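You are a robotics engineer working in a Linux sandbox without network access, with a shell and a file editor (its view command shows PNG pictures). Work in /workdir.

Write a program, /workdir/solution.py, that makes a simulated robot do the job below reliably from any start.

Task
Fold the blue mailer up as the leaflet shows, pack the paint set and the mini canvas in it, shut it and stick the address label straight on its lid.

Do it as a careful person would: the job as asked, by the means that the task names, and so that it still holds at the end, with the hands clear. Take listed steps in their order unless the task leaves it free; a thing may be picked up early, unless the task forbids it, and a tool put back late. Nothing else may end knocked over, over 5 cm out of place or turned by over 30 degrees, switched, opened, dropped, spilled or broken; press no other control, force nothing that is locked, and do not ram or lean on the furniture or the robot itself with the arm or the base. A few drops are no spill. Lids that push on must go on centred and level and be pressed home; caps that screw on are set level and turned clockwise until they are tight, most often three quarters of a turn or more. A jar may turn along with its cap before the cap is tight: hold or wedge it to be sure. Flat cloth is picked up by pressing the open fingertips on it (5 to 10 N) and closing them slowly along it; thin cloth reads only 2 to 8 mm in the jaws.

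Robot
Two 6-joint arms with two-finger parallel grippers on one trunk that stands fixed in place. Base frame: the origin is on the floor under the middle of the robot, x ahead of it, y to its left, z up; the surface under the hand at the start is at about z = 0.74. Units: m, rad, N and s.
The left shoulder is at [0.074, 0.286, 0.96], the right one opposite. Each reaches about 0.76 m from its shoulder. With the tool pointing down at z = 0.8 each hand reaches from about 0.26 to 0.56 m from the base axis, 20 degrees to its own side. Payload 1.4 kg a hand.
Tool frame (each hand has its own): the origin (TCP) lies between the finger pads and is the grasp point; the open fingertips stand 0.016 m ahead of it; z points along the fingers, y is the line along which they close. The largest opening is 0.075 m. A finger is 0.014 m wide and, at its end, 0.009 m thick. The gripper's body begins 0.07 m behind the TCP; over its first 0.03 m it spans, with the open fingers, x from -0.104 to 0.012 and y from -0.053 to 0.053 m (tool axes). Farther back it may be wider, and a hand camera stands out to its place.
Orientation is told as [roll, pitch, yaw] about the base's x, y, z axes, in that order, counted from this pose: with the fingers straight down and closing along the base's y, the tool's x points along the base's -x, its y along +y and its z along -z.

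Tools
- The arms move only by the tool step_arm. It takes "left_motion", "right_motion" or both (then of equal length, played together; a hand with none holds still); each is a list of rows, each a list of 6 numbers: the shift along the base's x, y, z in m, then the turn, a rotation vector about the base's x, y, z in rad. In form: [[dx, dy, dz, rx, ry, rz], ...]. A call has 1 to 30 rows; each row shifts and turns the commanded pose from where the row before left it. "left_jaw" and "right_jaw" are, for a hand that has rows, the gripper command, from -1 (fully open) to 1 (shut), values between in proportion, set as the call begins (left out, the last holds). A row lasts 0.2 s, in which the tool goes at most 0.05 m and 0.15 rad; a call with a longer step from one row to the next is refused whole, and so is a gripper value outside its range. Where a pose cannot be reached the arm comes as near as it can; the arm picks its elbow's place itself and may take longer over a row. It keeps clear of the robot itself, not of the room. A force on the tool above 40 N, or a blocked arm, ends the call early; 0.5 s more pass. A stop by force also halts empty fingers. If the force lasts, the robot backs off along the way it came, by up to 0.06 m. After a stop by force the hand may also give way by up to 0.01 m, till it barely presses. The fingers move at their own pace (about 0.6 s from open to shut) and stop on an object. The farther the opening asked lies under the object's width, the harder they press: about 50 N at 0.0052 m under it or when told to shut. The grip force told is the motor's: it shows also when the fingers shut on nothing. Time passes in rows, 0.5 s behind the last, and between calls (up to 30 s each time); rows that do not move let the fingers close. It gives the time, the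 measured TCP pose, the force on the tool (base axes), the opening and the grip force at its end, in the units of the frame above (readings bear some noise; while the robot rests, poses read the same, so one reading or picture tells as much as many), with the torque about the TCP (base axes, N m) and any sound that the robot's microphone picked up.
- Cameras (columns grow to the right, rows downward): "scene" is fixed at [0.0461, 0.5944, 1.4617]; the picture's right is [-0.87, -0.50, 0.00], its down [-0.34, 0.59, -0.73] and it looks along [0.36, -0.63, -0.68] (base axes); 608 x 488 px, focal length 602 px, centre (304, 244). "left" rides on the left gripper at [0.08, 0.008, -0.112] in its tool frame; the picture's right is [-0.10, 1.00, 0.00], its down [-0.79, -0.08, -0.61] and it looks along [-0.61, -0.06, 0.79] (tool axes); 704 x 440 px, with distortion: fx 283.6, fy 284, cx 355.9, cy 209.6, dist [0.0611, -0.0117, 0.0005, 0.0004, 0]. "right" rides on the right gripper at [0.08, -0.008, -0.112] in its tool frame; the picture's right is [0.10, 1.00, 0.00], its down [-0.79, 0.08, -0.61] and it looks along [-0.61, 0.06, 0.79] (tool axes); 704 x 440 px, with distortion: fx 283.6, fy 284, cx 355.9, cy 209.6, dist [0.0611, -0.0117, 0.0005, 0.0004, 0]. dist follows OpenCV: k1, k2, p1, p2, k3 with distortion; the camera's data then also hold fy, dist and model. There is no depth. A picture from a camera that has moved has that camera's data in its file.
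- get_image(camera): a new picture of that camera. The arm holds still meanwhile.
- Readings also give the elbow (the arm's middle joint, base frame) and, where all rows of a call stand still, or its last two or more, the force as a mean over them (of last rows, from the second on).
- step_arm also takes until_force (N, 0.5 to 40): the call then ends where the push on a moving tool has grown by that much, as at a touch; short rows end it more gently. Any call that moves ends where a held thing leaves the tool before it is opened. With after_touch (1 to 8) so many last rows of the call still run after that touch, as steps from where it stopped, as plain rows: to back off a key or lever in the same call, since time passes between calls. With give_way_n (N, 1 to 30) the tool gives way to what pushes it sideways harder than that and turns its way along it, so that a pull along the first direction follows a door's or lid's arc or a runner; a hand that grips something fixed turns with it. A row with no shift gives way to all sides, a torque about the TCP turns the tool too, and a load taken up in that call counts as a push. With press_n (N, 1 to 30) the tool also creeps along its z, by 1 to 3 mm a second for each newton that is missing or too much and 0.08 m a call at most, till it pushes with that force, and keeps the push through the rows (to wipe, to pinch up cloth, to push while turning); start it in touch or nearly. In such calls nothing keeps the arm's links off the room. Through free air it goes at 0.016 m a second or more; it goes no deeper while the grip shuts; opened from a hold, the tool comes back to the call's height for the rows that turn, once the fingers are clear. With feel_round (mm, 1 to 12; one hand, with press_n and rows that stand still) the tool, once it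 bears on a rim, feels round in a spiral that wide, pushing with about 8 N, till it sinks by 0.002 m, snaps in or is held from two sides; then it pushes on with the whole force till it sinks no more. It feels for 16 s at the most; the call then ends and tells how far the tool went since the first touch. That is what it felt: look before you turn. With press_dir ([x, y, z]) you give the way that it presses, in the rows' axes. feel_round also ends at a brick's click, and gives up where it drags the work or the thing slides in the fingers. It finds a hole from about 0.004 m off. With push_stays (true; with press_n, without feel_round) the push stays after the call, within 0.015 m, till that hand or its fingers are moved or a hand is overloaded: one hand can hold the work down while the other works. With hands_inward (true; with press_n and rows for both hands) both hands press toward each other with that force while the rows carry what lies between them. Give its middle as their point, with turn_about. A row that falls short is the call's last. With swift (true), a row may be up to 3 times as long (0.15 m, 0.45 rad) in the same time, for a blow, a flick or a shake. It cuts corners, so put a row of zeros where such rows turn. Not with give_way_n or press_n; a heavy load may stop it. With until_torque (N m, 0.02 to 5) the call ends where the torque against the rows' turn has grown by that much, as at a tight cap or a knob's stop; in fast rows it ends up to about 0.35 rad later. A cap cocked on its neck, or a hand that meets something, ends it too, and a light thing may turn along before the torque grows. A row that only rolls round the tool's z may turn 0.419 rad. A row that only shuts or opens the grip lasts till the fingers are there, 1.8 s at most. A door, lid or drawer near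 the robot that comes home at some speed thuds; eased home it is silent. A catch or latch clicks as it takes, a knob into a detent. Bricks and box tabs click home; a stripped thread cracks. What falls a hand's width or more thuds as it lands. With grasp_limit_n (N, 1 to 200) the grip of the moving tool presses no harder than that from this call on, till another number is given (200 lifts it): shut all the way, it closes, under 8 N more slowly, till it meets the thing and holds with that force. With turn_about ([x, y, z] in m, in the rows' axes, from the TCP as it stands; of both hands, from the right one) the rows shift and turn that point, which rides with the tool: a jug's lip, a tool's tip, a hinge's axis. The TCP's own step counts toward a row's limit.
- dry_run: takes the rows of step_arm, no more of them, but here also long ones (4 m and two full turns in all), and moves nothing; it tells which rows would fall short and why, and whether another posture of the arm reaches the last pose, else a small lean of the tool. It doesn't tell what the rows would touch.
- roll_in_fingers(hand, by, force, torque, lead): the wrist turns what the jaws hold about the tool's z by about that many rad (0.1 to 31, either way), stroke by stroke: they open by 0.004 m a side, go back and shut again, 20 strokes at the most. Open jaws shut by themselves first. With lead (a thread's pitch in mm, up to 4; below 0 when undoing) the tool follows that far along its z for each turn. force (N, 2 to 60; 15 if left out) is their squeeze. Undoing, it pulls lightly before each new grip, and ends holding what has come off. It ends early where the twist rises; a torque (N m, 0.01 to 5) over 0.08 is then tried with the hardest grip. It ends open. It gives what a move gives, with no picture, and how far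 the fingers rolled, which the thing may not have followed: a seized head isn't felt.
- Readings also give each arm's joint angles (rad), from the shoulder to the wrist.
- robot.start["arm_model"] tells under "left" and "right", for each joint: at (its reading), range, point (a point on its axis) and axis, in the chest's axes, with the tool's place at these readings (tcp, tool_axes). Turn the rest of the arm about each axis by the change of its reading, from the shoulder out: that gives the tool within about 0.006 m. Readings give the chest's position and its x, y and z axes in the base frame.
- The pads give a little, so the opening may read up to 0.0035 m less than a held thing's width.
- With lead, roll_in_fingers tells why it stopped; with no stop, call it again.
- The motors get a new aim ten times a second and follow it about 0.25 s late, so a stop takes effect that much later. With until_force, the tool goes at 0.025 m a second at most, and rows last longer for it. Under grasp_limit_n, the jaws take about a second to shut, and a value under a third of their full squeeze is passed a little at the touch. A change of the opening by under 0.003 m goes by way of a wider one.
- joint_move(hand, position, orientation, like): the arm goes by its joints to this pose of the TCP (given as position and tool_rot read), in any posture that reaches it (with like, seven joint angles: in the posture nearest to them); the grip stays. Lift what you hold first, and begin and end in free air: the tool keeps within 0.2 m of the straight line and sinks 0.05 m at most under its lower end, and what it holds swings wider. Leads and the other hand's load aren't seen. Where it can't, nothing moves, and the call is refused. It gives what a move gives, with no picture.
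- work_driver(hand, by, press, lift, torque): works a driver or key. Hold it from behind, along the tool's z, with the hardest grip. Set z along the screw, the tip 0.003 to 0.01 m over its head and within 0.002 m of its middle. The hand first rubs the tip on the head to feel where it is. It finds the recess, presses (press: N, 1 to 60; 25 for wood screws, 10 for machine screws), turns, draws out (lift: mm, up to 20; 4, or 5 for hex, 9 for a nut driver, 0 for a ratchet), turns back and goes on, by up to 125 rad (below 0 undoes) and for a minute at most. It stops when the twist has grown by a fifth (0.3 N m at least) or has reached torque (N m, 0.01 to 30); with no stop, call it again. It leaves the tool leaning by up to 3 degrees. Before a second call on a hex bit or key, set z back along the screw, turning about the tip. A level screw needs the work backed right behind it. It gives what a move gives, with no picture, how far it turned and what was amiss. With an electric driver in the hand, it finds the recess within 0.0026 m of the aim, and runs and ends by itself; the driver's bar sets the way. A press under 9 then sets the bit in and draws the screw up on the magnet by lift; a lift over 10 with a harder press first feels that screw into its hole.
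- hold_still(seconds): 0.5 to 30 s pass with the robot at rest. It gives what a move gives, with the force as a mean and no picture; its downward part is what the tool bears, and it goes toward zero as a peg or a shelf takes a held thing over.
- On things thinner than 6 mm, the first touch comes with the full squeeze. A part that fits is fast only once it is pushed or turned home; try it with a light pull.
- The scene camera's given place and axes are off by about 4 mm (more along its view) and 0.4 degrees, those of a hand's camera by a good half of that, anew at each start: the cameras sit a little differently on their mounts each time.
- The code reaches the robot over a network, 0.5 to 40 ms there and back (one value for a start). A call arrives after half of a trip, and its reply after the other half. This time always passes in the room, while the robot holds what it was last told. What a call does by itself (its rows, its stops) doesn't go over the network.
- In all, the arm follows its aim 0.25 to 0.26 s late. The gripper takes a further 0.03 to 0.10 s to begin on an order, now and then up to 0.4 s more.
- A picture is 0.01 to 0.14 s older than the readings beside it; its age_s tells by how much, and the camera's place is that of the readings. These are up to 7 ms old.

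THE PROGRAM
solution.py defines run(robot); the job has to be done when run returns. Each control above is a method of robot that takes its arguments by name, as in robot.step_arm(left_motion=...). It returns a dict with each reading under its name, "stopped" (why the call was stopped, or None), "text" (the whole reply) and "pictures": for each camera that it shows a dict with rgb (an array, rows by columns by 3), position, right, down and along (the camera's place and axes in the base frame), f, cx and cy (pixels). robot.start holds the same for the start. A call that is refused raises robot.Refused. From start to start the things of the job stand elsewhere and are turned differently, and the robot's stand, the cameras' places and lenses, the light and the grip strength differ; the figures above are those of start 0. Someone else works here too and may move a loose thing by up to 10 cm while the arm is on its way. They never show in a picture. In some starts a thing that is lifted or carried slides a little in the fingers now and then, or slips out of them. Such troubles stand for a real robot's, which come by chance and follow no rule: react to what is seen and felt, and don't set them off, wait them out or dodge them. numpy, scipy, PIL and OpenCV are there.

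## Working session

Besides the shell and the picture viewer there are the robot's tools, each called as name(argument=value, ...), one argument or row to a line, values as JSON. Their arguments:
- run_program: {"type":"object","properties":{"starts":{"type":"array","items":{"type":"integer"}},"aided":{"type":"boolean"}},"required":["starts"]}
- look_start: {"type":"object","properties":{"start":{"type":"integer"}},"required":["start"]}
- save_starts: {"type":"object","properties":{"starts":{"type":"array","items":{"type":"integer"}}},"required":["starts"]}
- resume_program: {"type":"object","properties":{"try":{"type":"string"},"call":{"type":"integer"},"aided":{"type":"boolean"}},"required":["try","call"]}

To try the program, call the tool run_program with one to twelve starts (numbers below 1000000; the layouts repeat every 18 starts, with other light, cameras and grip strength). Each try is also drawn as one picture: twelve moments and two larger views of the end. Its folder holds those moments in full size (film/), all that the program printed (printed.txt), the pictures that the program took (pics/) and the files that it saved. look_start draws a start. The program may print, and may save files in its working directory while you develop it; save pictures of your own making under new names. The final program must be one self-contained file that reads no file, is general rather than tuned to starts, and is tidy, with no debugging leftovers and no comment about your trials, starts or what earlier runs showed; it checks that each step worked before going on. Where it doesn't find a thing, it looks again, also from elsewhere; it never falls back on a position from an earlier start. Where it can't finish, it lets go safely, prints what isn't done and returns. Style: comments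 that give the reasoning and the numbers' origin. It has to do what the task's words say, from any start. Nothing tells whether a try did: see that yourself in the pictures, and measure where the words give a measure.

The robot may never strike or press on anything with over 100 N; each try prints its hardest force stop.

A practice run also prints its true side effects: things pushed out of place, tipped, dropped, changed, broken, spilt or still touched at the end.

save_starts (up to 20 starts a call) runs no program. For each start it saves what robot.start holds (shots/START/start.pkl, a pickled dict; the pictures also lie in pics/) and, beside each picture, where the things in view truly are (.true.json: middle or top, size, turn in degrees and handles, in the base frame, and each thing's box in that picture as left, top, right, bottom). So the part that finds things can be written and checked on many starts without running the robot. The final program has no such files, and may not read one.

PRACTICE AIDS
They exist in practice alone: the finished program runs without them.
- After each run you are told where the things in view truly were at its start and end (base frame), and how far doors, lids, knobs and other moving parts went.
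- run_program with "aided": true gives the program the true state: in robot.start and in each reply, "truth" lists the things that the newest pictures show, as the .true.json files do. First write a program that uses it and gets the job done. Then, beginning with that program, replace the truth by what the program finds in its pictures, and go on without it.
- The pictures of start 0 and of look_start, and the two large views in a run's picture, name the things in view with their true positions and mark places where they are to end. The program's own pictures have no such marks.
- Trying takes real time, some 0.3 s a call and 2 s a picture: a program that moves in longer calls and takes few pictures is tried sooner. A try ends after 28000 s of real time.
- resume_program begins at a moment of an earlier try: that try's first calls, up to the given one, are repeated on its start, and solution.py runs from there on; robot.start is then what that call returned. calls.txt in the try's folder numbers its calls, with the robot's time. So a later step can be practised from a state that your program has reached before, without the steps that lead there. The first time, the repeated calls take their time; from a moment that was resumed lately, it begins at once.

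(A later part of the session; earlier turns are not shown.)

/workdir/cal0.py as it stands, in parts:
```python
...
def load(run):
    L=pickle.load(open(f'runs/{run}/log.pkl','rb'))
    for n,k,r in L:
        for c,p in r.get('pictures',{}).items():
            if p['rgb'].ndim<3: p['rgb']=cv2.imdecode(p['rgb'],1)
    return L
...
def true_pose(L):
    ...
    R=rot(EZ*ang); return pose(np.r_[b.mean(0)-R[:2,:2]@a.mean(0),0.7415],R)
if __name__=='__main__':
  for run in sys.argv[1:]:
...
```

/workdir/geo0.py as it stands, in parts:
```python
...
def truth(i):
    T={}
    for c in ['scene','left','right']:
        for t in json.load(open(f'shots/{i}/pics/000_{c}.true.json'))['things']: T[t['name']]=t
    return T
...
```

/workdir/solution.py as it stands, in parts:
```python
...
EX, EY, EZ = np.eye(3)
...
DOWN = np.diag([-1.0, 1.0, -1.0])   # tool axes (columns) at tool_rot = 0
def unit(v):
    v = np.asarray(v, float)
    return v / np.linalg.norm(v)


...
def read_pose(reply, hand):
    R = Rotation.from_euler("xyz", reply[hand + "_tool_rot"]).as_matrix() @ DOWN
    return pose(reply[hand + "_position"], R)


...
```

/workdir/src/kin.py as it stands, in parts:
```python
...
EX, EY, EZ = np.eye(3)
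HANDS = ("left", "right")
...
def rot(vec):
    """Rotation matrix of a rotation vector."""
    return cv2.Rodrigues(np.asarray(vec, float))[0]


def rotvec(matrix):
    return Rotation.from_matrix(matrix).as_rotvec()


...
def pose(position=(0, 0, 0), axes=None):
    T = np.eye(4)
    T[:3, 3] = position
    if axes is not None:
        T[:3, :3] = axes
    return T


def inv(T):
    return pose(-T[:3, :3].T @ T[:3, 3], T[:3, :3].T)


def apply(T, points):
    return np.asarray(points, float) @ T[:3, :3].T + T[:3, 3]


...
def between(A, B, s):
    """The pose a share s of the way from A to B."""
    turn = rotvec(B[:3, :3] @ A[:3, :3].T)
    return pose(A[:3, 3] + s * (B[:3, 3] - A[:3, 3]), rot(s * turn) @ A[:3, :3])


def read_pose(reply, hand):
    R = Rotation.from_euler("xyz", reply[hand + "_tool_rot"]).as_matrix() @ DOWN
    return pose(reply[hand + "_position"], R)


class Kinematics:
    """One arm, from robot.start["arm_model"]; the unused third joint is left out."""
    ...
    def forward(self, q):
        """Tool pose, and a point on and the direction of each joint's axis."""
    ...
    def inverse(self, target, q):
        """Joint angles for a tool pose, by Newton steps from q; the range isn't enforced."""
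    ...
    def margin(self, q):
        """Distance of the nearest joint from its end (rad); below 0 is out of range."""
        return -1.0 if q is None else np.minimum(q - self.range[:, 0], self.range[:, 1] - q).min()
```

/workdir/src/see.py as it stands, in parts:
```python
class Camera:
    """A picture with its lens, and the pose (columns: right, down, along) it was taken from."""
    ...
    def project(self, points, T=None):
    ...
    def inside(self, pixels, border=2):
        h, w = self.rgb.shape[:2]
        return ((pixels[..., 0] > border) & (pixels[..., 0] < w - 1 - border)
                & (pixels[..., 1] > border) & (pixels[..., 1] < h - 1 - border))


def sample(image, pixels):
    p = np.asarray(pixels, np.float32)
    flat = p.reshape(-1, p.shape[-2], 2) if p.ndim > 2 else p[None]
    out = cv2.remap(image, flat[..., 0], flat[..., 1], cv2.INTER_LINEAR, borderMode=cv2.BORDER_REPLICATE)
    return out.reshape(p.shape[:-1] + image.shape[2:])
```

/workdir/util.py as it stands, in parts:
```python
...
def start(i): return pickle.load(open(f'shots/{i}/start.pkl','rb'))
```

View /workdir/pics/z.png

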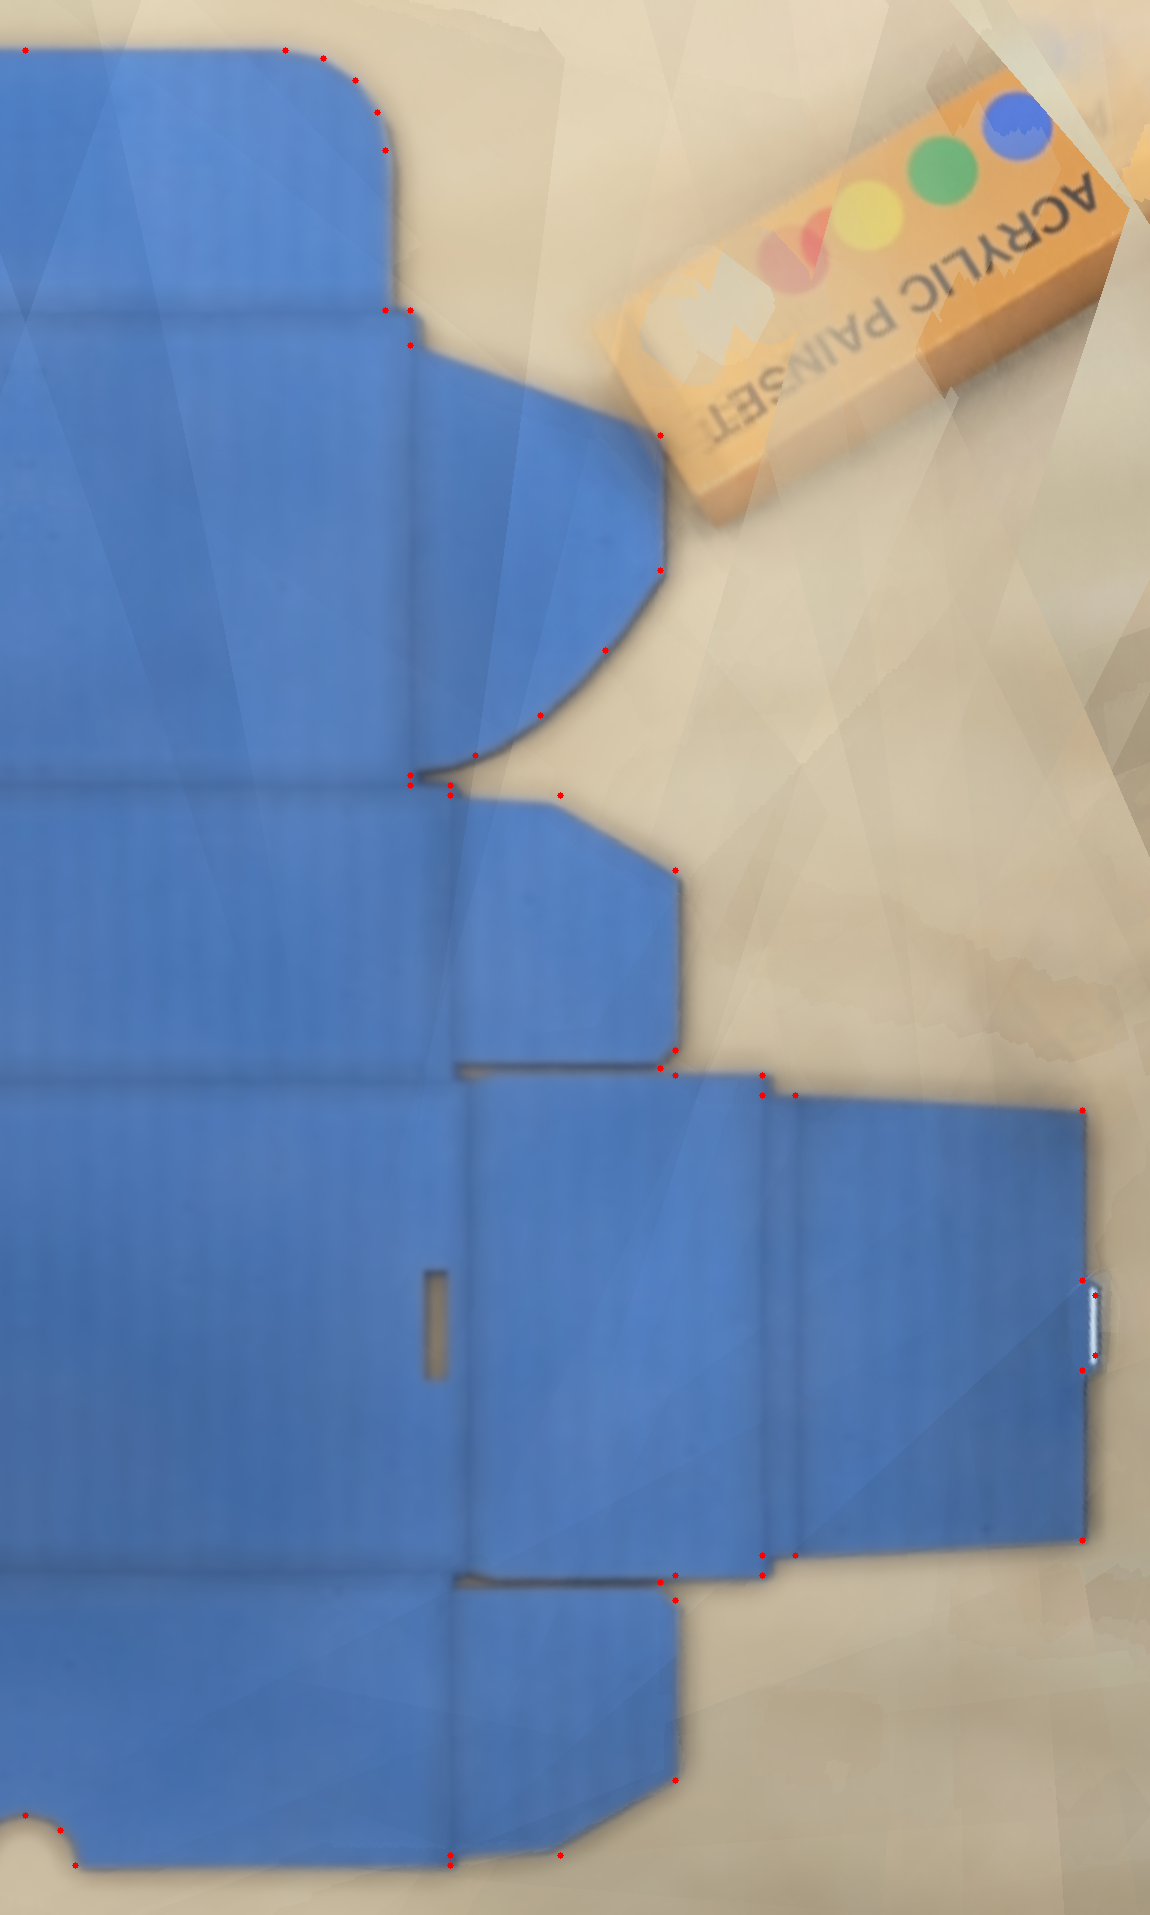

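```bash
cd /workdir; cat > src/arm.py <<'E'


class Trouble(Exception):
    """A step that didn't work."""


class Arm:
    """One arm: its readings, its command, and the calibration that turns readings into true poses."""
    # Calibration: joint offsets, sag per N m of weight, shift and tilt of the shoulder, camera mount.
    SPREAD = np.r_[np.radians([2, 2, 2, 3, 2, 2]), np.radians([0.001, 0.06, 0.1, 0.25, 0.25, 0.5]),
                   0.015, 0.008, 0.008, np.radians([0.3, 0.7]), [0.002] * 3, np.radians([0.25] * 3)]
    USUAL = np.r_[np.zeros(6), np.radians([0, 0.02, 0.03, 0.45, 0.4, 0.5]), np.zeros(11)]

    def __init__(self, start, hand):
        self.hand = hand
        self.side = 1 if hand == "left" else -1
        self.kin = Kinematics(start, hand)
        self.fix = self.USUAL.copy()
        self.command = read_pose(start, hand)
        self.read(start)
        self.mount = inv(self.reading) @ Camera(start["pictures"][hand]).T
        self.aim = self.now()

    def read(self, reply):
        self.reading = read_pose(reply, self.hand)
        self.q = np.array(reply[self.hand + "_joint angles"])[Kinematics.JOINTS]
        self.opening = reply[self.hand + "_opening"]
        self.force = np.array(reply.get(self.hand + "_mean force", reply[self.hand + "_ft_force"]))

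    def weight(self, q):
        """The tool's pose by the readings and the torque of the arm's own weight at each joint."""
        T, p, a = self.kin.forward(q)
        # Rough masses: their scale is absorbed by the fitted sag.
        masses = np.array([0, 1.4, 1.0, 0.45, 0.4, 0.7])
        centres = np.array([p[0], (p[1] + p[2]) / 2, (p[2] + p[3]) / 2, p[4], p[5], apply(T, [-0.04, 0, -0.09])])
        beyond = np.cumsum(masses[::-1])[::-1]
        moment = np.cumsum((masses[:, None] * centres)[::-1], 0)[::-1] - beyond[:, None] * p
        return T, 9.81 * (moment[:, 0] * a[:, 1] - moment[:, 1] * a[:, 0])

    def correction(self, q, fix=None, weight=None):
        """The true tool pose is this times the pose that is read at q."""
        fix = self.fix if fix is None else fix
        T, torque = self.weight(q) if weight is None else weight
        bent = self.kin.forward(q + fix[:6] + fix[6:12] * torque)[0]
        shoulder = self.kin.points[0]
        tilt = rot([fix[15], fix[16], 0])
        return pose(shoulder - tilt @ shoulder + fix[12:15], tilt) @ bent @ inv(T)

    def lens(self, fix=None):
        fix = self.fix if fix is None else fix
        return self.mount @ pose(fix[17:20], rot(fix[20:23]))

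    def now(self):
        return self.correction(self.q) @ self.reading

    def solve(self, target, q):
        """The command and the joint angles (None if there are none) that give a true pose."""
        command = target
        for _ in range(3):
            command = inv(self.correction(q)) @ target
            q = self.kin.inverse(command, q)
            if q is None:
                break
        return command, q


class Rig:
    """Both arms, moved along lists of true poses."""

    def __init__(self, robot):
        self.robot = robot
        self.arms = {h: Arm(robot.start, h) for h in HANDS}
        self.left, self.right = self.arms["left"], self.arms["right"]
        self.reply = robot.start

    def call(self, **arguments):
        self.reply = self.robot.step_arm(**arguments)
        for arm in self.arms.values():
            arm.read(self.reply)
        return self.reply

    def play(self, paths, jaws=None, **options):
        """Each path is a list of true poses, one a row. Returns why it stopped, or None."""
        count = max(len(p) for p in paths.values())
        rows, commands = {}, {}
        for arm, path in paths.items():
            q, last = arm.q, arm.command
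            rows[arm], commands[arm] = [], []
            for target in list(path) + [path[-1]] * (count - len(path)):
                command, found = arm.solve(target, q)
                if arm.kin.margin(found) < 0:
                    raise Trouble(f"the {arm.hand} hand can't reach {np.round(target[:3, 3], 3)} {found}")
                q = found
                rows[arm].append(np.r_[command[:3, 3] - last[:3, 3],
                                       rotvec(command[:3, :3] @ last[:3, :3].T)].tolist())
                commands[arm].append(command)
                last = command
        for first in range(0, count, 30):
            arguments = {arm.hand + "_motion": r[first:first + 30] for arm, r in rows.items()}
            arguments.update({arm.hand + "_jaw": jaw(w) for arm, w in (jaws or {}).items()})
            reply = self.call(**arguments, **options)
            last = min(first + 30, count) - 1
            for arm, path in paths.items():
                arm.command, arm.aim = commands[arm][last], path[min(last, len(path) - 1)]
            if reply["stopped"]:
                for arm in paths:
                    arm.command, arm.aim = arm.reading, arm.now()
                return reply["stopped"]
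        return None

    def move(self, goals, speed=0.2, jaws=None, **options):
        """Straight through each hand's list of poses; both hands keep in step."""
        goals = {a: g if isinstance(g, list) else [g] for a, g in goals.items()}
        paths = {arm: [] for arm in goals}
        last = {arm: arm.aim for arm in goals}
        for k in range(max(len(g) for g in goals.values())):
            ends = {arm: g[min(k, len(g) - 1)] for arm, g in goals.items()}
            count = max(steps(last[arm], ends[arm], speed) for arm in goals)
            for arm in goals:
                paths[arm] += [between(last[arm], ends[arm], (i + 1) / count) for i in range(count)]
            last = ends
        return self.play(paths, jaws, **options)

    def grip(self, widths, **options):
        return self.play({arm: [arm.aim] * 3 for arm in widths}, widths, **options)

    def look(self, name):
        """A picture with the calibrated pose of its camera."""
        camera = Camera(self.robot.get_image(camera=name)["pictures"][name])
        if name in self.arms:
            arm = self.arms[name]
            camera.arm, camera.q, camera.reading = arm, arm.q, arm.reading
            camera.T = arm.now() @ arm.lens()
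        return camera


def jaw(width):
    return float(np.clip(1 - 2 * width / 0.075, -1, 1))


def steps(A, B, speed):
    """Rows from A to B; a row lasts 0.2 s and may hold 0.05 m and 0.15 rad."""
    shift = np.linalg.norm(B[:3, 3] - A[:3, 3])
    turn = np.linalg.norm(rotvec(B[:3, :3] @ A[:3, :3].T))
    return max(1, math.ceil(shift / min(0.2 * speed, 0.045)), math.ceil(turn / min(0.135, 2 * speed)))
E
cat > src/blank.py <<'E'


TABLE = 0.740
CARD = 0.003
# The right half of the blank's outline (mm): x along the floor, y towards the lid.
HALF_OUTLINE = np.array([
    (0, -98), (7, -101), (10, -108.2), (85, -108.2), (88, -105.6), (105.6, -104.4), (131, -89.8), (131, -55),
    (128, -52), (131, -50.3), (149.4, -50.3), (149.4, -46), (154, -46), (212, -43), (212, -9), (215, -7),
    (215, 7), (212, 9), (212, 43), (154, 46), (149.4, 46), (149.4, 50.3), (131, 50.3), (128, 52), (131, 55),
    (131, 89.8), (105.6, 104.4), (88, 105.6), (85, 108.2), (79, 109.5), (90, 113.2), (103, 121.2), (116, 134.3),
    (128, 150), (128, 177.4), (79.8, 195.4), (79.4, 202.5), (73.6, 203), (73.7, 235), (71, 243), (66.3, 249.3),
    (59.6, 253.5), (52, 255.3), (0, 255.3)]) / 1000
OUTLINE = np.vstack([HALF_OUTLINE, (HALF_OUTLINE * [-1, 1])[-2:0:-1]])


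def edge_points(polygon, step=0.004, shortest=0.012):
    """Points along a counter-clockwise polygon, clear of its corners, and their outward normals."""
    points, normals = [], []
    for a, b in zip(polygon, np.roll(polygon, -1, 0)):
        length = np.linalg.norm(b - a)
        if length >= shortest:
            t = (b - a) / length
            for s in np.linspace(0.003, length - 0.003, int((length - 0.006) / step) + 1):
                points.append([*(a + t * s), 0])
                normals.append([t[1], -t[0], 0])
    return np.array(points), np.array(normals)


RIM, RIM_NORMALS = edge_points(OUTLINE)


def match_rim(camera, T, blank, reach):
    """Where the flat blank's rim shows against the table, up to reach pixels from where it is expected.

    Gives the rim's points (blank frame), the pixels found and the direction in which each was sought.
    """
    normals = RIM_NORMALS @ blank[:3, :3].T
    # Where the cut face is turned to the camera, its lower edge borders on the table.
    facing = ((T[:3, 3] - apply(blank, RIM)) * normals).sum(1) > 0
    local = RIM + np.where(facing, -CARD / 2, CARD / 2)[:, None] * EZ
    points = apply(blank, local)
    p = camera.project(points, T)
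    t = camera.project(points + 0.001 * np.cross(EZ, normals), T) - p
    n = np.c_[t[:, 1], -t[:, 0]]
    n /= np.linalg.norm(n, axis=1)[:, None] + 1e-9
    n *= np.sign(((camera.project(points + 0.001 * normals, T) - p) * n).sum(1))[:, None]
    s = np.arange(-reach - 4, reach + 4.01, 0.5)
    pixels = p[:, None] + s[None, :, None] * n[:, None]
    blue, chroma = sample(camera.blue, pixels), sample(camera.chroma, pixels)
    good = (blue[:, :-16] > 0.22) & (blue[:, 16:] < -0.03) & camera.inside(pixels[:, 8:-8], 4)
    drop = (chroma[:, 6:-10] - chroma[:, 10:-6]) * good
    best = np.argmax(drop * (1 - 0.3 * np.abs(s[8:-8]) / reach), 1)
    ok = good[np.arange(len(best)), best]
    window = best[:, None] + np.arange(2, 15)
    weight = np.maximum(-np.diff(np.take_along_axis(chroma, window, 1)), 0) ** 2
    offset = (weight * (s[window][:, :-1] + 0.25)).sum(1) / (weight.sum(1) + 1e-6)
    return local[ok], (p + offset[:, None] * n)[ok], n[ok]
E
cat > cal3.py <<'E'
import pickle,sys
exec(''.join(open(f'src/{m}.py').read() for m in ['kin','see','arm','blank']))
np.set_printoptions(precision=2,suppress=True,linewidth=200)
import cal0,__main__
for run in sys.argv[1:]:
    out,B,st=pickle.load(open(f'cal_{run}.pkl','rb')); FX={}
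    res=[]
    for h in HANDS:
        arm=Arm(st,h); D=[o for o in out if o['h']==h]
        for o in D:
            o['w']=arm.weight(o['q']); T=o['T']; cam=o['cam']
            for it in range(2):
                P,p,n=match_rim(cam,T,B,2)
                f=lambda x:((cam.project(apply(B,P),T@pose(x[:3],rot(x[3:])))-p)*n).sum(1)
                r=optimize.least_squares(f,np.zeros(6),loss='cauchy',f_scale=.4); T=T@pose(r.x[:3],rot(r.x[3:]))
            o['T']=T; o['m']=(P,p,n); o['e']=r.fun; o['J']=r.jac
        print('pnp px',np.median([np.median(np.abs(o['e'])) for o in D]))
        pred=lambda x,o:arm.correction(o['q'],x,o['w'])@o['M']@arm.lens(x)
        def f(z):
            x=arm.USUAL+z*arm.SPREAD; r=[]
            for o in D:
                d=inv(o['T'])@pred(x,o); d=np.r_[d[:3,3],rotvec(d[:3,:3])]
                C=np.linalg.inv(o['J'].T@o['J'])*1.0+np.diag([0.0003**2]*3+[0.001**2]*3)
                r.append(np.linalg.solve(np.linalg.cholesky(C),d))
            return np.r_[np.concatenate(r),z]
        r=optimize.least_squares(f,np.zeros(23)); x=arm.USUAL+r.x*arm.SPREAD; FX[h]=x
        E=np.array([np.r_[((o['T']@inv(o['X']))[:3,3]-(pred(x,o)@inv(o['X']))[:3,3])*1000,np.degrees(rotvec(pred(x,o)[:3,:3].T@o['T'][:3,:3]))] for o in D])
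        print(h,r.fun[:-23].std().round(2),'dq',np.degrees(x[:6]),'sag',np.degrees(x[6:12]),'base',x[12:15]*1000,np.degrees(x[15:17]),'cam',x[17:20]*1000,np.degrees(x[20:]),'\n    sd',E.std(0))
    pickle.dump(FX,open(f'fix_{run}.pkl','wb'))
E
python3 cal3.py 003_start0 003_start7
```

```text
pnp px 0.15699659381378628
left 1.3 dq [-0.01  0.02  0.2   3.76 -0.54  0.66] sag [ 0.    0.04 -0.06  0.65  0.52  0.85] base [16.91  2.8  -6.8 ] [ 0.  -0.6] cam [ 0.22 -2.81  0.61] [0.22 0.21 0.15] 
    sd [0.59 1.23 0.85 0.17 0.15 0.13]
pnp px 0.17456866833816714
right 1.38 dq [-0.4   1.02 -0.66  2.45 -0.52  0.66] sag [0.   0.01 0.   0.48 0.52 0.56] base [ 8.32 -1.98 -5.18] [ 0.26 -0.93] cam [ 2.88  2.37 -0.18] [ 0.12  0.01 -0.1 ] 
    sd [0.72 1.38 0.6  0.24 0.2  0.14]
pnp px 0.16639407738547135
left 1.47 dq [ 0.18  0.32 -0.04  0.22  0.68  0.07] sag [-0.    0.02 -0.04  0.55  0.3   0.87] base [ 1.91  0.96 -2.92] [-0.12 -0.36] cam [-0.4  -1.25 -4.93] [-0.22  0.09  0.08] 
    sd [1.25 1.58 1.13 0.24 0.18 0.15]
pnp px 0.17417536677279
right 1.46 dq [0.46 0.75 0.45 1.09 1.58 2.79] sag [ 0.    0.01 -0.03  0.45  0.64  0.49] base [ 6.46 -2.27 -3.6 ] [ 0.4  -1.09] cam [-1.56  0.1  -0.18] [ 0.04 -0.23 -0.03] 
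    sd [1.09 1.55 1.27 0.3  0.21 0.2 ]
```

```bash
cd /workdir; cat > src/dev.py <<'E'


import pickle,base64,builtins,traceback
np.set_printoptions(precision=2,suppress=True,linewidth=200)
_out=open('out.txt','w')
def print(*a): builtins.print(*a,file=_out,flush=True)
class Rec:
    """development only: records all replies"""
    def __init__(s, robot):
        s.r=robot; s.start=robot.start; s.Refused=robot.Refused; s.log=[('start',{},robot.start)]; s.n=N0; s.truth={}; s.marks={}
        s.see(robot.start)
    def see(s,r):
        for t in r.get('truth',[]): s.truth[t['name']]=dict(t,n=s.n)
    def __getattr__(s,name):
        f=getattr(s.r,name)
        def g(**k):
            s.n+=1; r=f(**k); s.see(r)
            rr=dict(r,n=s.n)
            if 'pictures' in rr:
                rr['pictures']={c:dict(p,rgb=cv2.imencode('.png',np.asarray(p['rgb']))[1]) for c,p in rr['pictures'].items()}
            s.log.append((name,k,rr)); return r
        return g
    def angles(s):
        return ' '.join(f"{''.join(w[0] for w in n[12:].split())}={t['now']:.0f}" for n,t in sorted(s.truth.items()) if 'now' in t and t['n']==s.n and abs(t['now'])>0.5)
    def save(s): pickle.dump(s.log,open('log.pkl','wb'))
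def mark(rig,name,**extra):
    r=rig.robot; d={h:{k:v for k,v in a.__dict__.items() if k!='kin'} for h,a in rig.arms.items()}
    r.marks[name]=dict(n=r.n,arms=d,kin={h:a.kin.__dict__ for h,a in rig.arms.items()},extra=extra)
    r.marks[name]=pickle.loads(pickle.dumps(r.marks[name]))
    pickle.dump(r.marks,open('marks.pkl','wb')); print('== mark',name,r.n)
def restore(robot):
    rig=Rig.__new__(Rig); rig.robot=robot; rig.arms={}; rig.reply=robot.start
    for h in HANDS:
        a=Arm.__new__(Arm); a.__dict__.update(STATE['arms'][h]); a.kin=Kinematics.__new__(Kinematics); a.kin.__dict__.update(STATE['kin'][h]); rig.arms[h]=a
    rig.left,rig.right=rig.arms['left'],rig.arms['right']
    return rig,STATE['extra']
def run(robot):
    rec=Rec(robot)
    try: main(rec)
    except Exception: print(traceback.format_exc()); builtins.print('EXC')
    finally: rec.save()
E
cat > build.py <<'E'
import sys,pickle,base64
# build.py exp.py [run mark]
mods=[l.strip() for l in open('src/ORDER')]
s=''.join(open(f'src/{m}.py').read() for m in mods)
s+='\nN0=0\nSTATE=None\n'+open('src/dev.py').read()
if len(sys.argv)>2:
    m=pickle.load(open(f'runs/{sys.argv[2]}/marks.pkl','rb'))[sys.argv[3]]
    s+=f"\nSTATE=pickle.loads(base64.b64decode({base64.b64encode(pickle.dumps(m))!r}))\nN0={m['n']}\n"
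    print('resume',sys.argv[2],m['n'])
s+=open(sys.argv[1]).read()
compile(s,'solution.py','exec')
open('solution.py','w').write(s)
E
printf 'kin\nsee\narm\nblank\n' > src/ORDER
python3 - <<'E'
import pickle,numpy as np
FX=pickle.load(open('/workdir/fix_003_start7.pkl','rb'))
import cal0
B=pickle.load(open('/workdir/cal_003_start7.pkl','rb'))[1] if 0 else cal0.true_pose(cal0.load('003_start7'))
open('/workdir/s7.py','w').write('FX='+repr({h:v.tolist() for h,v in FX.items()})+'\nB7=np.array('+repr(B.tolist())+')\n'+'''
def tool(tip,along,across):
    z=unit(along); y=unit(across-z*(np.asarray(across,float)@z))
    return pose(np.asarray(tip,float)-0.016*z,np.c_[np.cross(y,z),y,z])
def tip(T): return apply(T,[0,0,0.016])
def shifted(T,d): return pose(T[:3,3]+d,T[:3,:3])
''')
E
cat s7.py - > exp2.py <<'E'
def main(robot):
    rig=Rig(robot); L,R=rig.left,rig.right
    for h,a in rig.arms.items(): a.fix=np.array(FX[h]); a.aim=a.now()
    mark(rig,'s')
    # left hand hangs, right looks at it
    rig.move({R:pose([0.33,-0.17,0.99],rot(EZ*1.4)@rot(EY*-0.75)@DOWN)})
    for yaw,w in ((0,0),(0,0.04),(-0.8,0.04),(-1.57,0.04),(-1.57,0)):
        rig.move({L:tool([0.33,-0.08,0.93],-EZ,rot(EZ*yaw)@EY)},jaws={L:w})
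        rig.grip({L:w})
        c=rig.look('right'); robot.log.append(('note',dict(L=L.now(),T=c.T,w=L.opening),{}))
    rig.move({R:pose([0.3,-0.3,0.95],DOWN),L:pose([0.33,0.15,0.93],DOWN)})
    P=np.array([0.30,-0.33,0.74])
    rig.grip({R:0})
    for ax,ang in ((EX,0),(EX,0.5),(EX,-0.5),(EY,-0.5),(EY,-0.9),(EY,0.3)):
        Rm=rot(ax*ang); T=tool(P,Rm@-EZ,Rm@EY)
        rig.move({R:shifted(T,EZ*0.04)})
        print(ax,ang)
        for dz in (0.012,0.006,0.002,-0.002,-0.006,-0.010):
            s=rig.move({R:[shifted(T,EZ*dz)]*3},speed=0.03)
            print('  ',dz,(tip(R.now())-P)*1000,R.force,s)
        rig.move({R:shifted(T,EZ*0.04)})
E
python3 build.py exp2.py
```

```text
(no output)
```

run_program(
  starts=[7],
)

```text
start 7: the program ran to its end; ended at 3 s after 1 calls; force stops 0; side effects: none; picture: runs/004_start7/film.png
truly, at the start (base frame, m): blue mailer middle [0.362, -0.031, 0.741], turned -110.0 degrees; paint set middle [0.493, -0.265, 0.75], turned 102.0 degrees; blue mailer inside top [0.366, -0.032, 0.743], turned -110.0 degrees; mini canvas middle [0.409, -0.436, 0.748], turned 106.0 degrees; address label middle [0.53, 0.19, 0.815], turned -84.0 degrees; easel cheek middle [0.381, -0.558, 0.827], turned -90.0 degrees; easel cheek middle [0.381, -0.6, 0.827], turned -90.0 degrees; cross bar middle [0.38, -0.642, 0.764], turned 0.0 degrees; easel parts holder middle [0.38, -0.6, 0.749], turned -90.0 degrees; easel foot middle [0.375, -0.785, 0.752], turned -90.0 degrees; blue mailer left inner wall middle [0.425, 0.141, 0.741], turned to 0.0 degrees (shut 90.0, open 0.0); blue mailer left front ear middle [0.327, 0.096, 0.741], turned to -0.0 degrees (shut 90.0, open 0.0); blue mailer left wall top middle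 [0.414, 0.111, 0.741], turned to 0.0 degrees (shut 90.0, open 0.0); label feeder middle [0.577, 0.194, 0.777], turned -84.0 degrees; blue mailer left outer wall middle [0.403, 0.08, 0.741], turned to -0.0 degrees (shut 90.0, open 0.0); blue mailer right inner wall middle [0.298, -0.202, 0.741], turned to -0.0 degrees (shut 90.0, open 0.0)
truly, at the end (base frame, m): blue mailer middle [0.362, -0.031, 0.741], turned -110.0 degrees; paint set middle [0.493, -0.265, 0.75], turned 102.0 degrees; blue mailer inside top [0.366, -0.032, 0.743], turned -110.0 degrees; mini canvas middle [0.409, -0.436, 0.748], turned 106.0 degrees; address label middle [0.53, 0.19, 0.815], turned -84.0 degrees; blue mailer right wall top middle [0.309, -0.172, 0.741], turned to -0.0 degrees (shut 90.0, open 0.0); blue mailer right outer wall middle [0.321, -0.141, 0.741], turned to -0.0 degrees (shut 90.0, open 0.0); blue mailer right inner wall middle [0.298, -0.202, 0.741], turned to -0.0 degrees (shut 90.0, open 0.0); blue mailer right back ear middle [0.397, -0.157, 0.741], turned to 0.0 degrees (shut 90.0, open 0.0); blue mailer right front ear middle [0.253, -0.104, 0.741], turned to -0.0 degrees (shut 90.0, open 0.0); blue mailer right lid wing middle [0.473, -0.177, 0.741], turned to -0.0 degrees (shut 90.0, open 0.0); blue mailer back wall middle [0.436, -0.058, 0.741], turned to -0.0 degrees (shut 90.0, open 0.0); blue mailer front wall middle [0.289, -0.004, 0.741], turned to 0.0 degrees (shut 90.0, open 0.0); blue mailer lid middle [0.508, -0.085, 0.741], turned to -0.0 degrees (shut 90.0, open 0.0); blue mailer left back ear middle [0.471, 0.042, 0.741], turned to 0.0 degrees (shut 90.0, open 0.0); blue mailer tuck flap middle [0.576, -0.11, 0.741], turned to -0.0 degrees (shut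 90.0, open 0.0)
truly, parts that move: blue mailer left inner wall turns from 90 (shut) to 0 (open) degrees: 0 at the start, 0 to 0 on the way, 0 at the end; blue mailer left front ear turns from 90 (shut) to 0 (open) degrees: -0 at the start, -0 to -0 on the way, -0 at the end; blue mailer left wall top turns from 90 (shut) to 0 (open) degrees: 0 at the start, 0 to 0 on the way, 0 at the end; blue mailer left outer wall turns from 90 (shut) to 0 (open) degrees: -0 at the start, -0 to -0 on the way, -0 at the end; blue mailer right inner wall turns from 90 (shut) to 0 (open) degrees: -0 at the start, -0 to -0 on the way, -0 at the end; blue mailer right wall top turns from 90 (shut) to 0 (open) degrees: -0 at the start, -0 to -0 on the way, -0 at the end; blue mailer right outer wall turns from 90 (shut) to 0 (open) degrees: -0 at the start, -0 to -0 on the way, -0 at the end; blue mailer right back ear turns from 90 (shut) to 0 (open) degrees: 0 at the start, 0 to 0 on the way, 0 at the end
EXC
```

```bash
cd /workdir; cat runs/004_start7/out.txt | tail -5
```

```text
           ~~~~~~~~~^^^^^^^^^^^^^^^^^^^^^^^^
  File "solution.py", line 246, in play
    raise Trouble(f"the {arm.hand} hand can't reach {np.round(target[:3, 3], 3)} {found}")
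<run_path>.Trouble: the left hand can't reach [ 0.33 -0.08  0.95] None
```

```bash
cd /workdir; cat > mock.py <<'E'
"""kinematic stand-in: python3 mock.py START  (runs solution.py in a scratch dir)"""
import sys,os,pickle,numpy as np
src=open('/workdir/solution.py').read()
st=pickle.load(open(f'/workdir/shots/{sys.argv[1]}/start.pkl','rb'))
os.makedirs('/tmp/mock',exist_ok=True); os.chdir('/tmp/mock')
g={'__name__':'sol'}; exec(compile(src,'solution.py','exec'),g)
from scipy.spatial.transform import Rotation
class M:
    class Refused(Exception): pass
    def __init__(s):
        s.start=dict(st,truth=[]); s.K={h:g['Kinematics'](st,h) for h in g['HANDS']}
        s.T={h:g['read_pose'](st,h) for h in s.K}; s.q={h:s.K[h].at for h in s.K}; s.w={h:0.075 for h in s.K}; s.t=0
        if g.get('STATE'):
            for h in s.K: a=g['STATE']['arms'][h]; s.T[h]=a['command']; s.q[h]=a['q']; s.w[h]=a['opening']
    def rep(s):
        r={'stopped':None,'text':'','t':s.t}
        for h in s.K:
            r[h+'_position']=s.T[h][:3,3].tolist(); r[h+'_tool_rot']=Rotation.from_matrix(s.T[h][:3,:3]@g['DOWN']).as_euler('xyz').tolist()
            r[h+'_joint angles']=np.insert(s.q[h],2,0).tolist(); r[h+'_opening']=s.w[h]; r[h+'_ft_force']=[0,0,0]; r[h+'_gripper_force']=0; r[h+'_wrist_torque']=[0,0,0]
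        return r
    def step_arm(s,**k):
        for h in s.K:
            for row in k.get(h+'_motion',[]):
                row=np.array(row)
                if np.linalg.norm(row[:3])>0.05 or np.linalg.norm(row[3:])>0.15: raise s.Refused(str(row))
                s.T[h]=g['pose'](s.T[h][:3,3]+row[:3],g['rot'](row[3:])@s.T[h][:3,:3]); s.q[h]=s.K[h].inverse(s.T[h],s.q[h])
            if h+'_jaw' in k: s.w[h]=(1-k[h+'_jaw'])/2*0.075
        s.t+=0.5+0.2*max(len(k.get(h+'_motion',[])) for h in s.K)
        return s.rep()
    def hold_still(s,seconds): s.t+=seconds; return s.rep()
    def get_image(s,camera): return {'pictures':{camera:st['pictures'][camera]},'stopped':None}
g['run'](M()); o=open('out.txt').read().splitlines(); print('\n'.join(o[-int(sys.argv[2]) if len(sys.argv)>2 else -4:]))
E
cat > reach.py <<'E'
import pickle,sys
exec(''.join(open(f'src/{m}.py').read() for m in ['kin','see','arm','blank'])+open('s7.py').read())
st=pickle.load(open('shots/7/start.pkl','rb')); K=Kinematics(st,'right')
print('right arm; most lean (deg) possible: tip pointing fwd(+x)/back(-x)/left(+y)/right(-y), tip z=0.76')
for y in (0.15,0.05,-0.05,-0.15,-0.25):
  s=f'y={y:5.2f} '
  for x in (0.25,0.32,0.39,0.46,0.53,0.6):
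    o=[]
    for d in (EX,-EX,EY,-EY):
        best=-1
        for ang in range(0,91,10):
            z=-EZ*np.cos(np.radians(ang))+d*np.sin(np.radians(ang))
            Rm=rot(np.cross(-EZ,d)*np.radians(ang))
            az=np.arctan2(y+0.3,x-0.06); ok=False
            for yaw in (az,):
                q=K.inverse(tool([x,y,0.76],z,Rm@rot(EZ*yaw)@EY),np.array([az,1.2,1.2,0.5,1.57,0]))
                if K.margin(q)>0.03: ok=True
            if ok: best=ang
        o.append(best)
    s+=f' x={x}:'+'/'.join(f'{v:2d}' for v in o)
  print(s)
E
python3 reach.py
```

```text
right arm; most lean (deg) possible: tip pointing fwd(+x)/back(-x)/left(+y)/right(-y), tip z=0.76
y= 0.15  x=0.25:80/ 0/80/ 0 x=0.32:90/-1/80/-1 x=0.39:90/-1/90/-1 x=0.46:90/-1/90/-1 x=0.53:90/-1/90/-1 x=0.6:-1/-1/-1/-1
y= 0.05  x=0.25:80/30/70/20 x=0.32:80/10/80/10 x=0.39:80/ 0/80/ 0 x=0.46:90/-1/90/-1 x=0.53:90/-1/90/-1 x=0.6:90/-1/-1/-1
y=-0.05  x=0.25:80/40/70/40 x=0.32:80/30/80/30 x=0.39:80/10/80/20 x=0.46:80/ 0/90/ 0 x=0.53:80/-1/90/-1 x=0.6:90/-1/-1/-1
y=-0.15  x=0.25:80/50/80/50 x=0.32:70/40/80/50 x=0.39:70/20/80/40 x=0.46:70/10/80/30 x=0.53:70/-1/70/-1 x=0.6:80/-1/-1/-1
y=-0.25  x=0.25:30/50/80/70 x=0.32:40/40/80/60 x=0.39:60/30/70/60 x=0.46:60/10/70/50 x=0.53:70/ 0/50/20 x=0.6:80/-1/-1/-1
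```

```bash
cd /workdir; sed -i 's/pose(\[0.33,-0.17,0.99\],rot(EZ\*1.4)@rot(EY\*-0.75)@DOWN)/pose([0.30,-0.13,0.86],rot(EZ*1.4)@rot(EY*-0.95)@DOWN)/; s/tool(\[0.33,-0.08,0.93\]/tool([0.31,-0.03,0.865]/' exp2.py; python3 build.py exp2.py; python3 mock.py 7
```

```text
EXC
  File "solution.py", line 246, in play
    raise Trouble(f"the {arm.hand} hand can't reach {np.round(target[:3, 3], 3)} {found}")
sol.Trouble: the right hand can't reach [ 0.29 -0.33  0.79] [-0.2  -0.2   3.06 -0.51  1.41 -0.2 ]
```

```bash
cd /workdir; sed -i 's/P=np.array(\[0.30,-0.33,0.74\])/P=np.array([0.37,-0.31,0.74])/; s/(EY,-0.9)/(EY,-0.75)/' exp2.py; python3 build.py exp2.py; python3 mock.py 7
```

```text
   0.002 [-0. -0.  2.] [0 0 0] None
   -0.002 [-0. -0. -2.] [0 0 0] None
   -0.006 [-0. -0. -6.] [0 0 0] None
   -0.01 [ -0.  -0. -10.] [0 0 0] None
```

run_program(
  starts=[7],
)

```text
start 7: the program ran to its end; ended at 85 s after 66 calls; force stops 4, the hardest at 56 N; side effects: none; picture: runs/005_start7/film.png
truly, at the start (base frame, m): blue mailer middle [0.362, -0.031, 0.741], turned -110.0 degrees; paint set middle [0.493, -0.265, 0.75], turned 102.0 degrees; blue mailer inside top [0.366, -0.032, 0.743], turned -110.0 degrees; mini canvas middle [0.409, -0.436, 0.748], turned 106.0 degrees; address label middle [0.53, 0.19, 0.815], turned -84.0 degrees; easel cheek middle [0.381, -0.558, 0.827], turned -90.0 degrees; easel cheek middle [0.381, -0.6, 0.827], turned -90.0 degrees; cross bar middle [0.38, -0.642, 0.764], turned 0.0 degrees; easel parts holder middle [0.38, -0.6, 0.749], turned -90.0 degrees; easel foot middle [0.375, -0.785, 0.752], turned -90.0 degrees; blue mailer left inner wall middle [0.425, 0.141, 0.741], turned to 0.0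 degrees (shut 90.0, open 0.0); blue mailer left front ear middle [0.327, 0.096, 0.741], turned to -0.0 degrees (shut 90.0, open 0.0); blue mailer left wall top middle [0.414, 0.111, 0.741], turned to 0.0 degrees (shut 90.0, open 0.0); label feeder middle [0.577, 0.194, 0.777], turned -84.0 degrees; blue mailer left outer wall middle [0.403, 0.08, 0.741], turned to -0.0 degrees (shut 90.0, open 0.0); blue mailer right inner wall middle [0.298, -0.202, 0.741], turned to -0.0 degrees (shut 90.0, open 0.0)
truly, at the end (base frame, m): blue mailer middle [0.362, -0.031, 0.741], turned -110.0 degrees; paint set middle [0.493, -0.265, 0.75], turned 102.0 degrees; blue mailer inside top [0.366, -0.032, 0.743], turned -110.0 degrees; mini canvas middle [0.409, -0.436, 0.748], turned 106.0 degrees; address label middle [0.53, 0.19, 0.815], turned -84.0 degrees; blue mailer right inner wall middle [0.298, -0.202, 0.741], turned to -0.0 degrees (shut 90.0, open 0.0); blue mailer right wall top middle [0.309, -0.172, 0.741], turned to -0.0 degrees (shut 90.0, open 0.0); blue mailer right back ear middle [0.397, -0.157, 0.741], turned to 0.0 degrees (shut 90.0, open 0.0); blue mailer right lid wing middle [0.473, -0.177, 0.741], turned to -0.0 degrees (shut 90.0, open 0.0); blue mailer right outer wall middle [0.321, -0.141, 0.741], turned to -0.0 degrees (shut 90.0, open 0.0); blue mailer left front ear middle [0.327, 0.096, 0.741], turned to -0.0 degrees (shut 90.0, open 0.0); blue mailer left wall top middle [0.414, 0.111, 0.741], turned to 0.0 degrees (shut 90.0, open 0.0); blue mailer left inner wall middle [0.425, 0.141, 0.741], turned to 0.0 degrees (shut 90.0, open 0.0); blue mailer left outer wall middle [0.403, 0.08, 0.741], turned to -0.0 degrees (shut 90.0, open 0.0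); blue mailer right front ear middle [0.253, -0.104, 0.741], turned to -0.0 degrees (shut 90.0, open 0.0); blue mailer front wall middle [0.289, -0.004, 0.741], turned to 0.0 degrees (shut 90.0, open 0.0)
truly, parts that move: blue mailer left inner wall turns from 90 (shut) to 0 (open) degrees: 0 at the start, 0 to 0 on the way, 0 at the end; blue mailer left front ear turns from 90 (shut) to 0 (open) degrees: -0 at the start, -0 to -0 on the way, -0 at the end; blue mailer left wall top turns from 90 (shut) to 0 (open) degrees: 0 at the start, 0 to 0 on the way, 0 at the end; blue mailer left outer wall turns from 90 (shut) to 0 (open) degrees: -0 at the start, -0 to -0 on the way, -0 at the end; blue mailer right inner wall turns from 90 (shut) to 0 (open) degrees: -0 at the start, -0 to -0 on the way, -0 at the end; blue mailer right outer wall turns from 90 (shut) to 0 (open) degrees: -0 at the start, -0 to -0 on the way, -0 at the end; blue mailer right wall top turns from 90 (shut) to 0 (open) degrees: -0 at the start, -0 to -0 on the way, -0 at the end; blue mailer right front ear turns from 90 (shut) to 0 (open) degrees: -0 at the start, -0 to -0 on the way, -0 at the end
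```

```bash
cd /workdir; cat runs/005_start7/out.txt; cat > lg.py <<'E'
import pickle,sys,glob
exec(''.join(open(f'/workdir/src/{m.strip()}.py').read() for m in open('/workdir/src/ORDER')))
np.set_printoptions(precision=2,suppress=True,linewidth=200)
def load(run):
    L=pickle.load(open(f'/workdir/runs/{run}/log.pkl','rb'))
    for n,k,r in L:
        for c,p in r.get('pictures',{}).items():
            if p['rgb'].ndim<3: p['rgb']=cv2.imdecode(p['rgb'],1)
    return L
def grid(ims,cols,name='/workdir/pics/z.png'):
    h=max(i.shape[0] for i in ims); w=max(i.shape[1] for i in ims)
    ims=[np.pad(i,((0,h-i.shape[0]),(0,w-i.shape[1]),(0,0))) for i in ims]
    while len(ims)%cols: ims.append(ims[0]*0)
    cv2.imwrite(name,np.vstack([np.hstack(ims[i:i+cols]) for i in range(0,len(ims),cols)])[...,::-1])
E
python3 - <<'E'
from lg import *
L=load('005_start7'); ims=[]
for i,(n,k,r) in enumerate(L):
    if n=='note':
        cam=Camera(L[i-1][2]['pictures']['right']); cam.T=k['T']; j=len(ims)
        s=0.00025; a=np.arange(-.07,.07,s) if j<3 else np.arange(-.11,.03,s); z=np.arange(-.10,.03,s); A,Z=np.meshgrid(a,z)
        P=np.stack([0*A,A,Z],-1) if j<3 else np.stack([A,0*A,Z],-1)
        im=sample(cam.rgb,cam.project(apply(k['L'],P))); im=(255*(im/255.)**0.5).astype(np.uint8)
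        for v in np.arange(-.1,.071,.01):
            x=int((v-a[0])/s); y=int((v-z[0])/s); c=(255,0,0) if abs(v)<1e-6 else (0,160,0)
            cv2.line(im,(x,0),(x,999),c,1); cv2.line(im,(0,y),(999,y),c,1)
        ims.append(im)
ims.append(L[-1][2].get('pictures',{}).get('x',{}).get('rgb',cam.rgb[:,70:630]))
grid([ims[i] for i in (0,1,4,5)],2)
E
```

```text
== mark s 0
[1. 0. 0.] 0
   0.012 [ 0.41 -0.19 13.56] [-0.35 -0.08  2.07] None
   0.006 [-0.07 -0.19  7.08] [0.05 0.38 2.11] None
   0.002 [-0.   -0.58  3.59] [-0.03  0.04  2.15] None
   -0.002 [ 0.6   0.12 -1.11] [-1.06  0.02  2.35] None
   -0.006 [ 0.36 -0.09 -3.5 ] [-0.96 -0.22  7.46] None
   -0.01 [ 0.05 -0.38 -4.5 ] [-1.53 -0.02 15.53] None
[1. 0. 0.] 0.5
   0.012 [-0.78 -0.66 13.12] [-0.41  0.18  1.79] None
   0.006 [-0.31 -0.3   6.24] [-0.63 -0.04  1.78] None
   0.002 [-0.34 -0.56  2.65] [-2.96  1.09  1.7 ] None
   -0.002 [-0.45 -0.41  0.78] [-2.75  0.37  5.46] None
   -0.006 [-0.08  0.33 -0.5 ] [-1.57 -2.69 12.74] None
   -0.01 [-0.2   0.41 -1.21] [ 0.54 -5.06 19.52] None
[1. 0. 0.] -0.5
   0.012 [-0.42  0.98 12.1 ] [-0.39 -0.04  2.12] None
   0.006 [-1.55  1.06  6.33] [-2.61 -0.57  2.28] None
   0.002 [-1.36  1.16  3.16] [-2.32 -0.76  2.2 ] None
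   -0.002 [-0.82  1.08  0.33] [-1.38  0.24  5.05] None
   -0.006 [-0.57  0.24 -0.34] [-1.03  1.75 12.41] None
   -0.01 [-0.74  0.07 -1.1 ] [-0.25  4.82 18.66] None
[0. 1. 0.] -0.5
   0.012 [-0.81 -0.16 12.64] [-0.84  0.38  2.48] None
   0.006 [-0.16 -0.43  6.75] [0.1  0.52 2.39] None
   0.002 [-0.98  0.58  2.69] [ 0.19 -0.45  2.85] None
   -0.002 [-0.92 -0.24 -0.61] [-5.71  0.36 14.73] None
   -0.006 [-2.    0.52 -2.79] [-11.82  -0.14  32.65] None
   -0.01 [-1.16  0.47 -1.39] [-12.6  -0.1  28.1] stopped in row 2 (right hand): the force on the tool passed its limit at 47 N (the readings are from after the stop); the commanded pose is now the measured one
[0. 1. 0.] -0.75
   0.012 [-3.22 -0.65  8.84] [ 0.1  -0.38  2.61] None
   0.006 [-4.07 -0.72  2.59] [0.41 0.16 3.24] None
   0.002 [-3.84 -1.08  0.1 ] [-14.77   0.51  26.74] None
   -0.002 [-4.05 -0.56  0.63] [-6.6  1.  10.7] stopped in row 2 (right hand): the force on the tool passed its limit at 56 N (the readings are from after the stop); the commanded pose is now the measured one
   -0.006 [-3.91 -0.17  0.65] [-6.7  0.7 13.7] stopped in row 2 (right hand): the force on the tool passed its limit at 52 N (the readings are from after the stop); the commanded pose is now the measured one
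   -0.01 [-3.68 -0.22  0.75] [-7.6  0.1 10.7] stopped in row 2 (right hand): the force on the tool passed its limit at 49 N (the readings are from after the stop); the commanded pose is now the measured one
[0. 1. 0.] 0.3
   0.012 [ 0.25  0.93 12.53] [-0.4  -0.33  2.02] None
   0.006 [-0.11  0.68  6.67] [-3.77  0.12  1.78] None
   0.002 [0.21 0.62 3.17] [-2.15 -0.27  2.02] None
   -0.002 [ 0.3   0.54 -0.81] [-1.59 -0.21  2.65] None
   -0.006 [ 0.09  0.77 -1.52] [0.46 0.04 9.44] None
   -0.01 [-0.26  0.74 -2.47] [ 1.81 -0.02 15.23] None
```

View /workdir/pics/z.png

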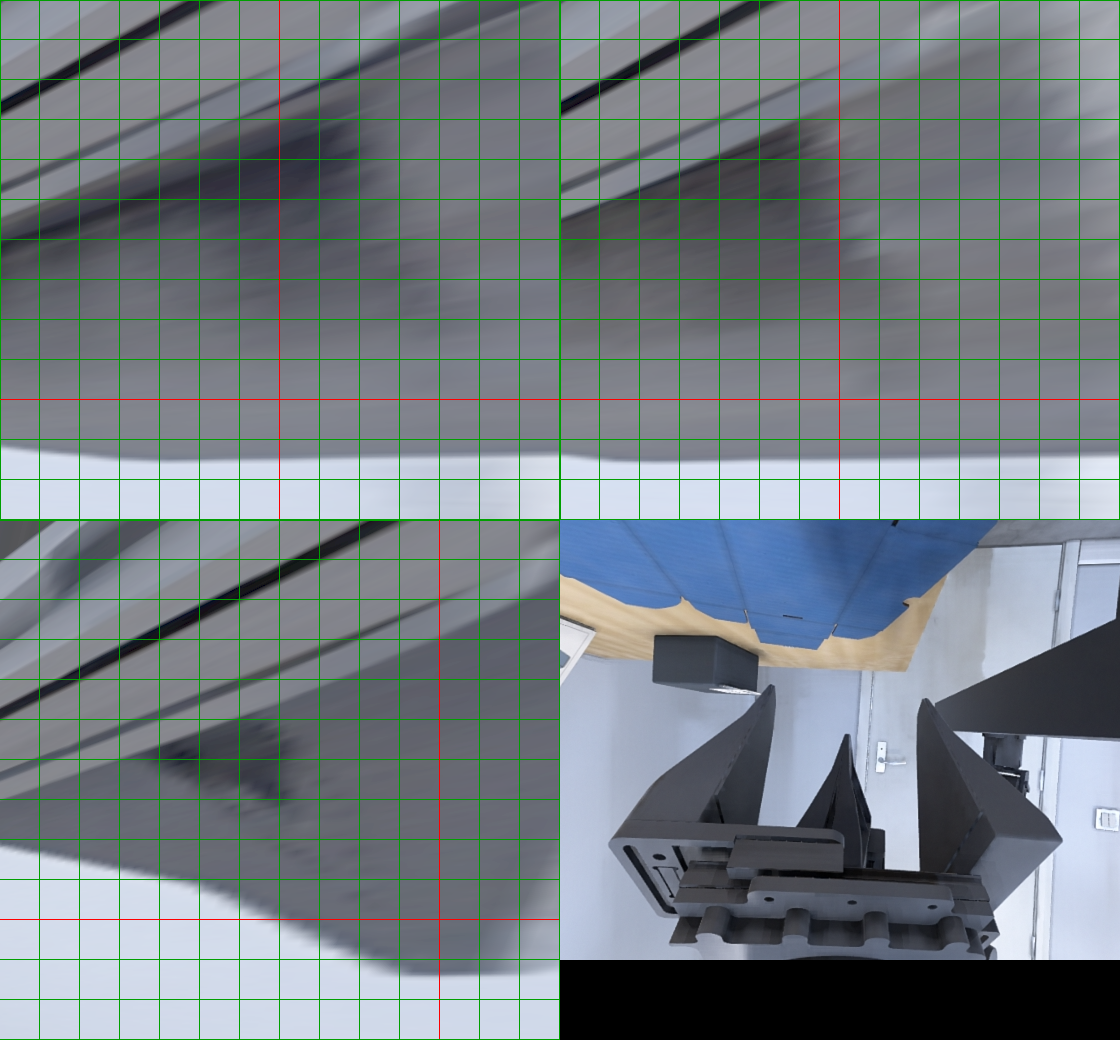

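```bash
cd /workdir; python3 - <<'E'
from lg import *
L=load('005_start7'); ims=[]
for i,(n,k,r) in enumerate(L):
    if n=='note':
        cam=Camera(L[i-1][2]['pictures']['right']); cam.T=k['T']; j=len(ims)
        s=0.00025; a=np.arange(-.07,.07,s) if j>=3 else np.arange(-.11,.03,s); z=np.arange(-.10,.03,s); A,Z=np.meshgrid(a,z)
        P=np.stack([0*A,A,Z],-1) if j>=3 else np.stack([A,0*A,Z],-1)
        im=sample(cam.rgb,cam.project(apply(k['L'],P))); im=(255*(im/255.)**0.5).astype(np.uint8)
        for v in np.arange(-.1,.071,.01):
            x=int((v-a[0])/s); y=int((v-z[0])/s); c=(255,0,0) if abs(v)<1e-6 else (0,160,0)
            cv2.line(im,(x,0),(x,999),c,1); cv2.line(im,(0,y),(999,y),c,1)
        ims.append(im)
grid([ims[i] for i in (0,4,3)],3)
E
```

```text
(no output)
```

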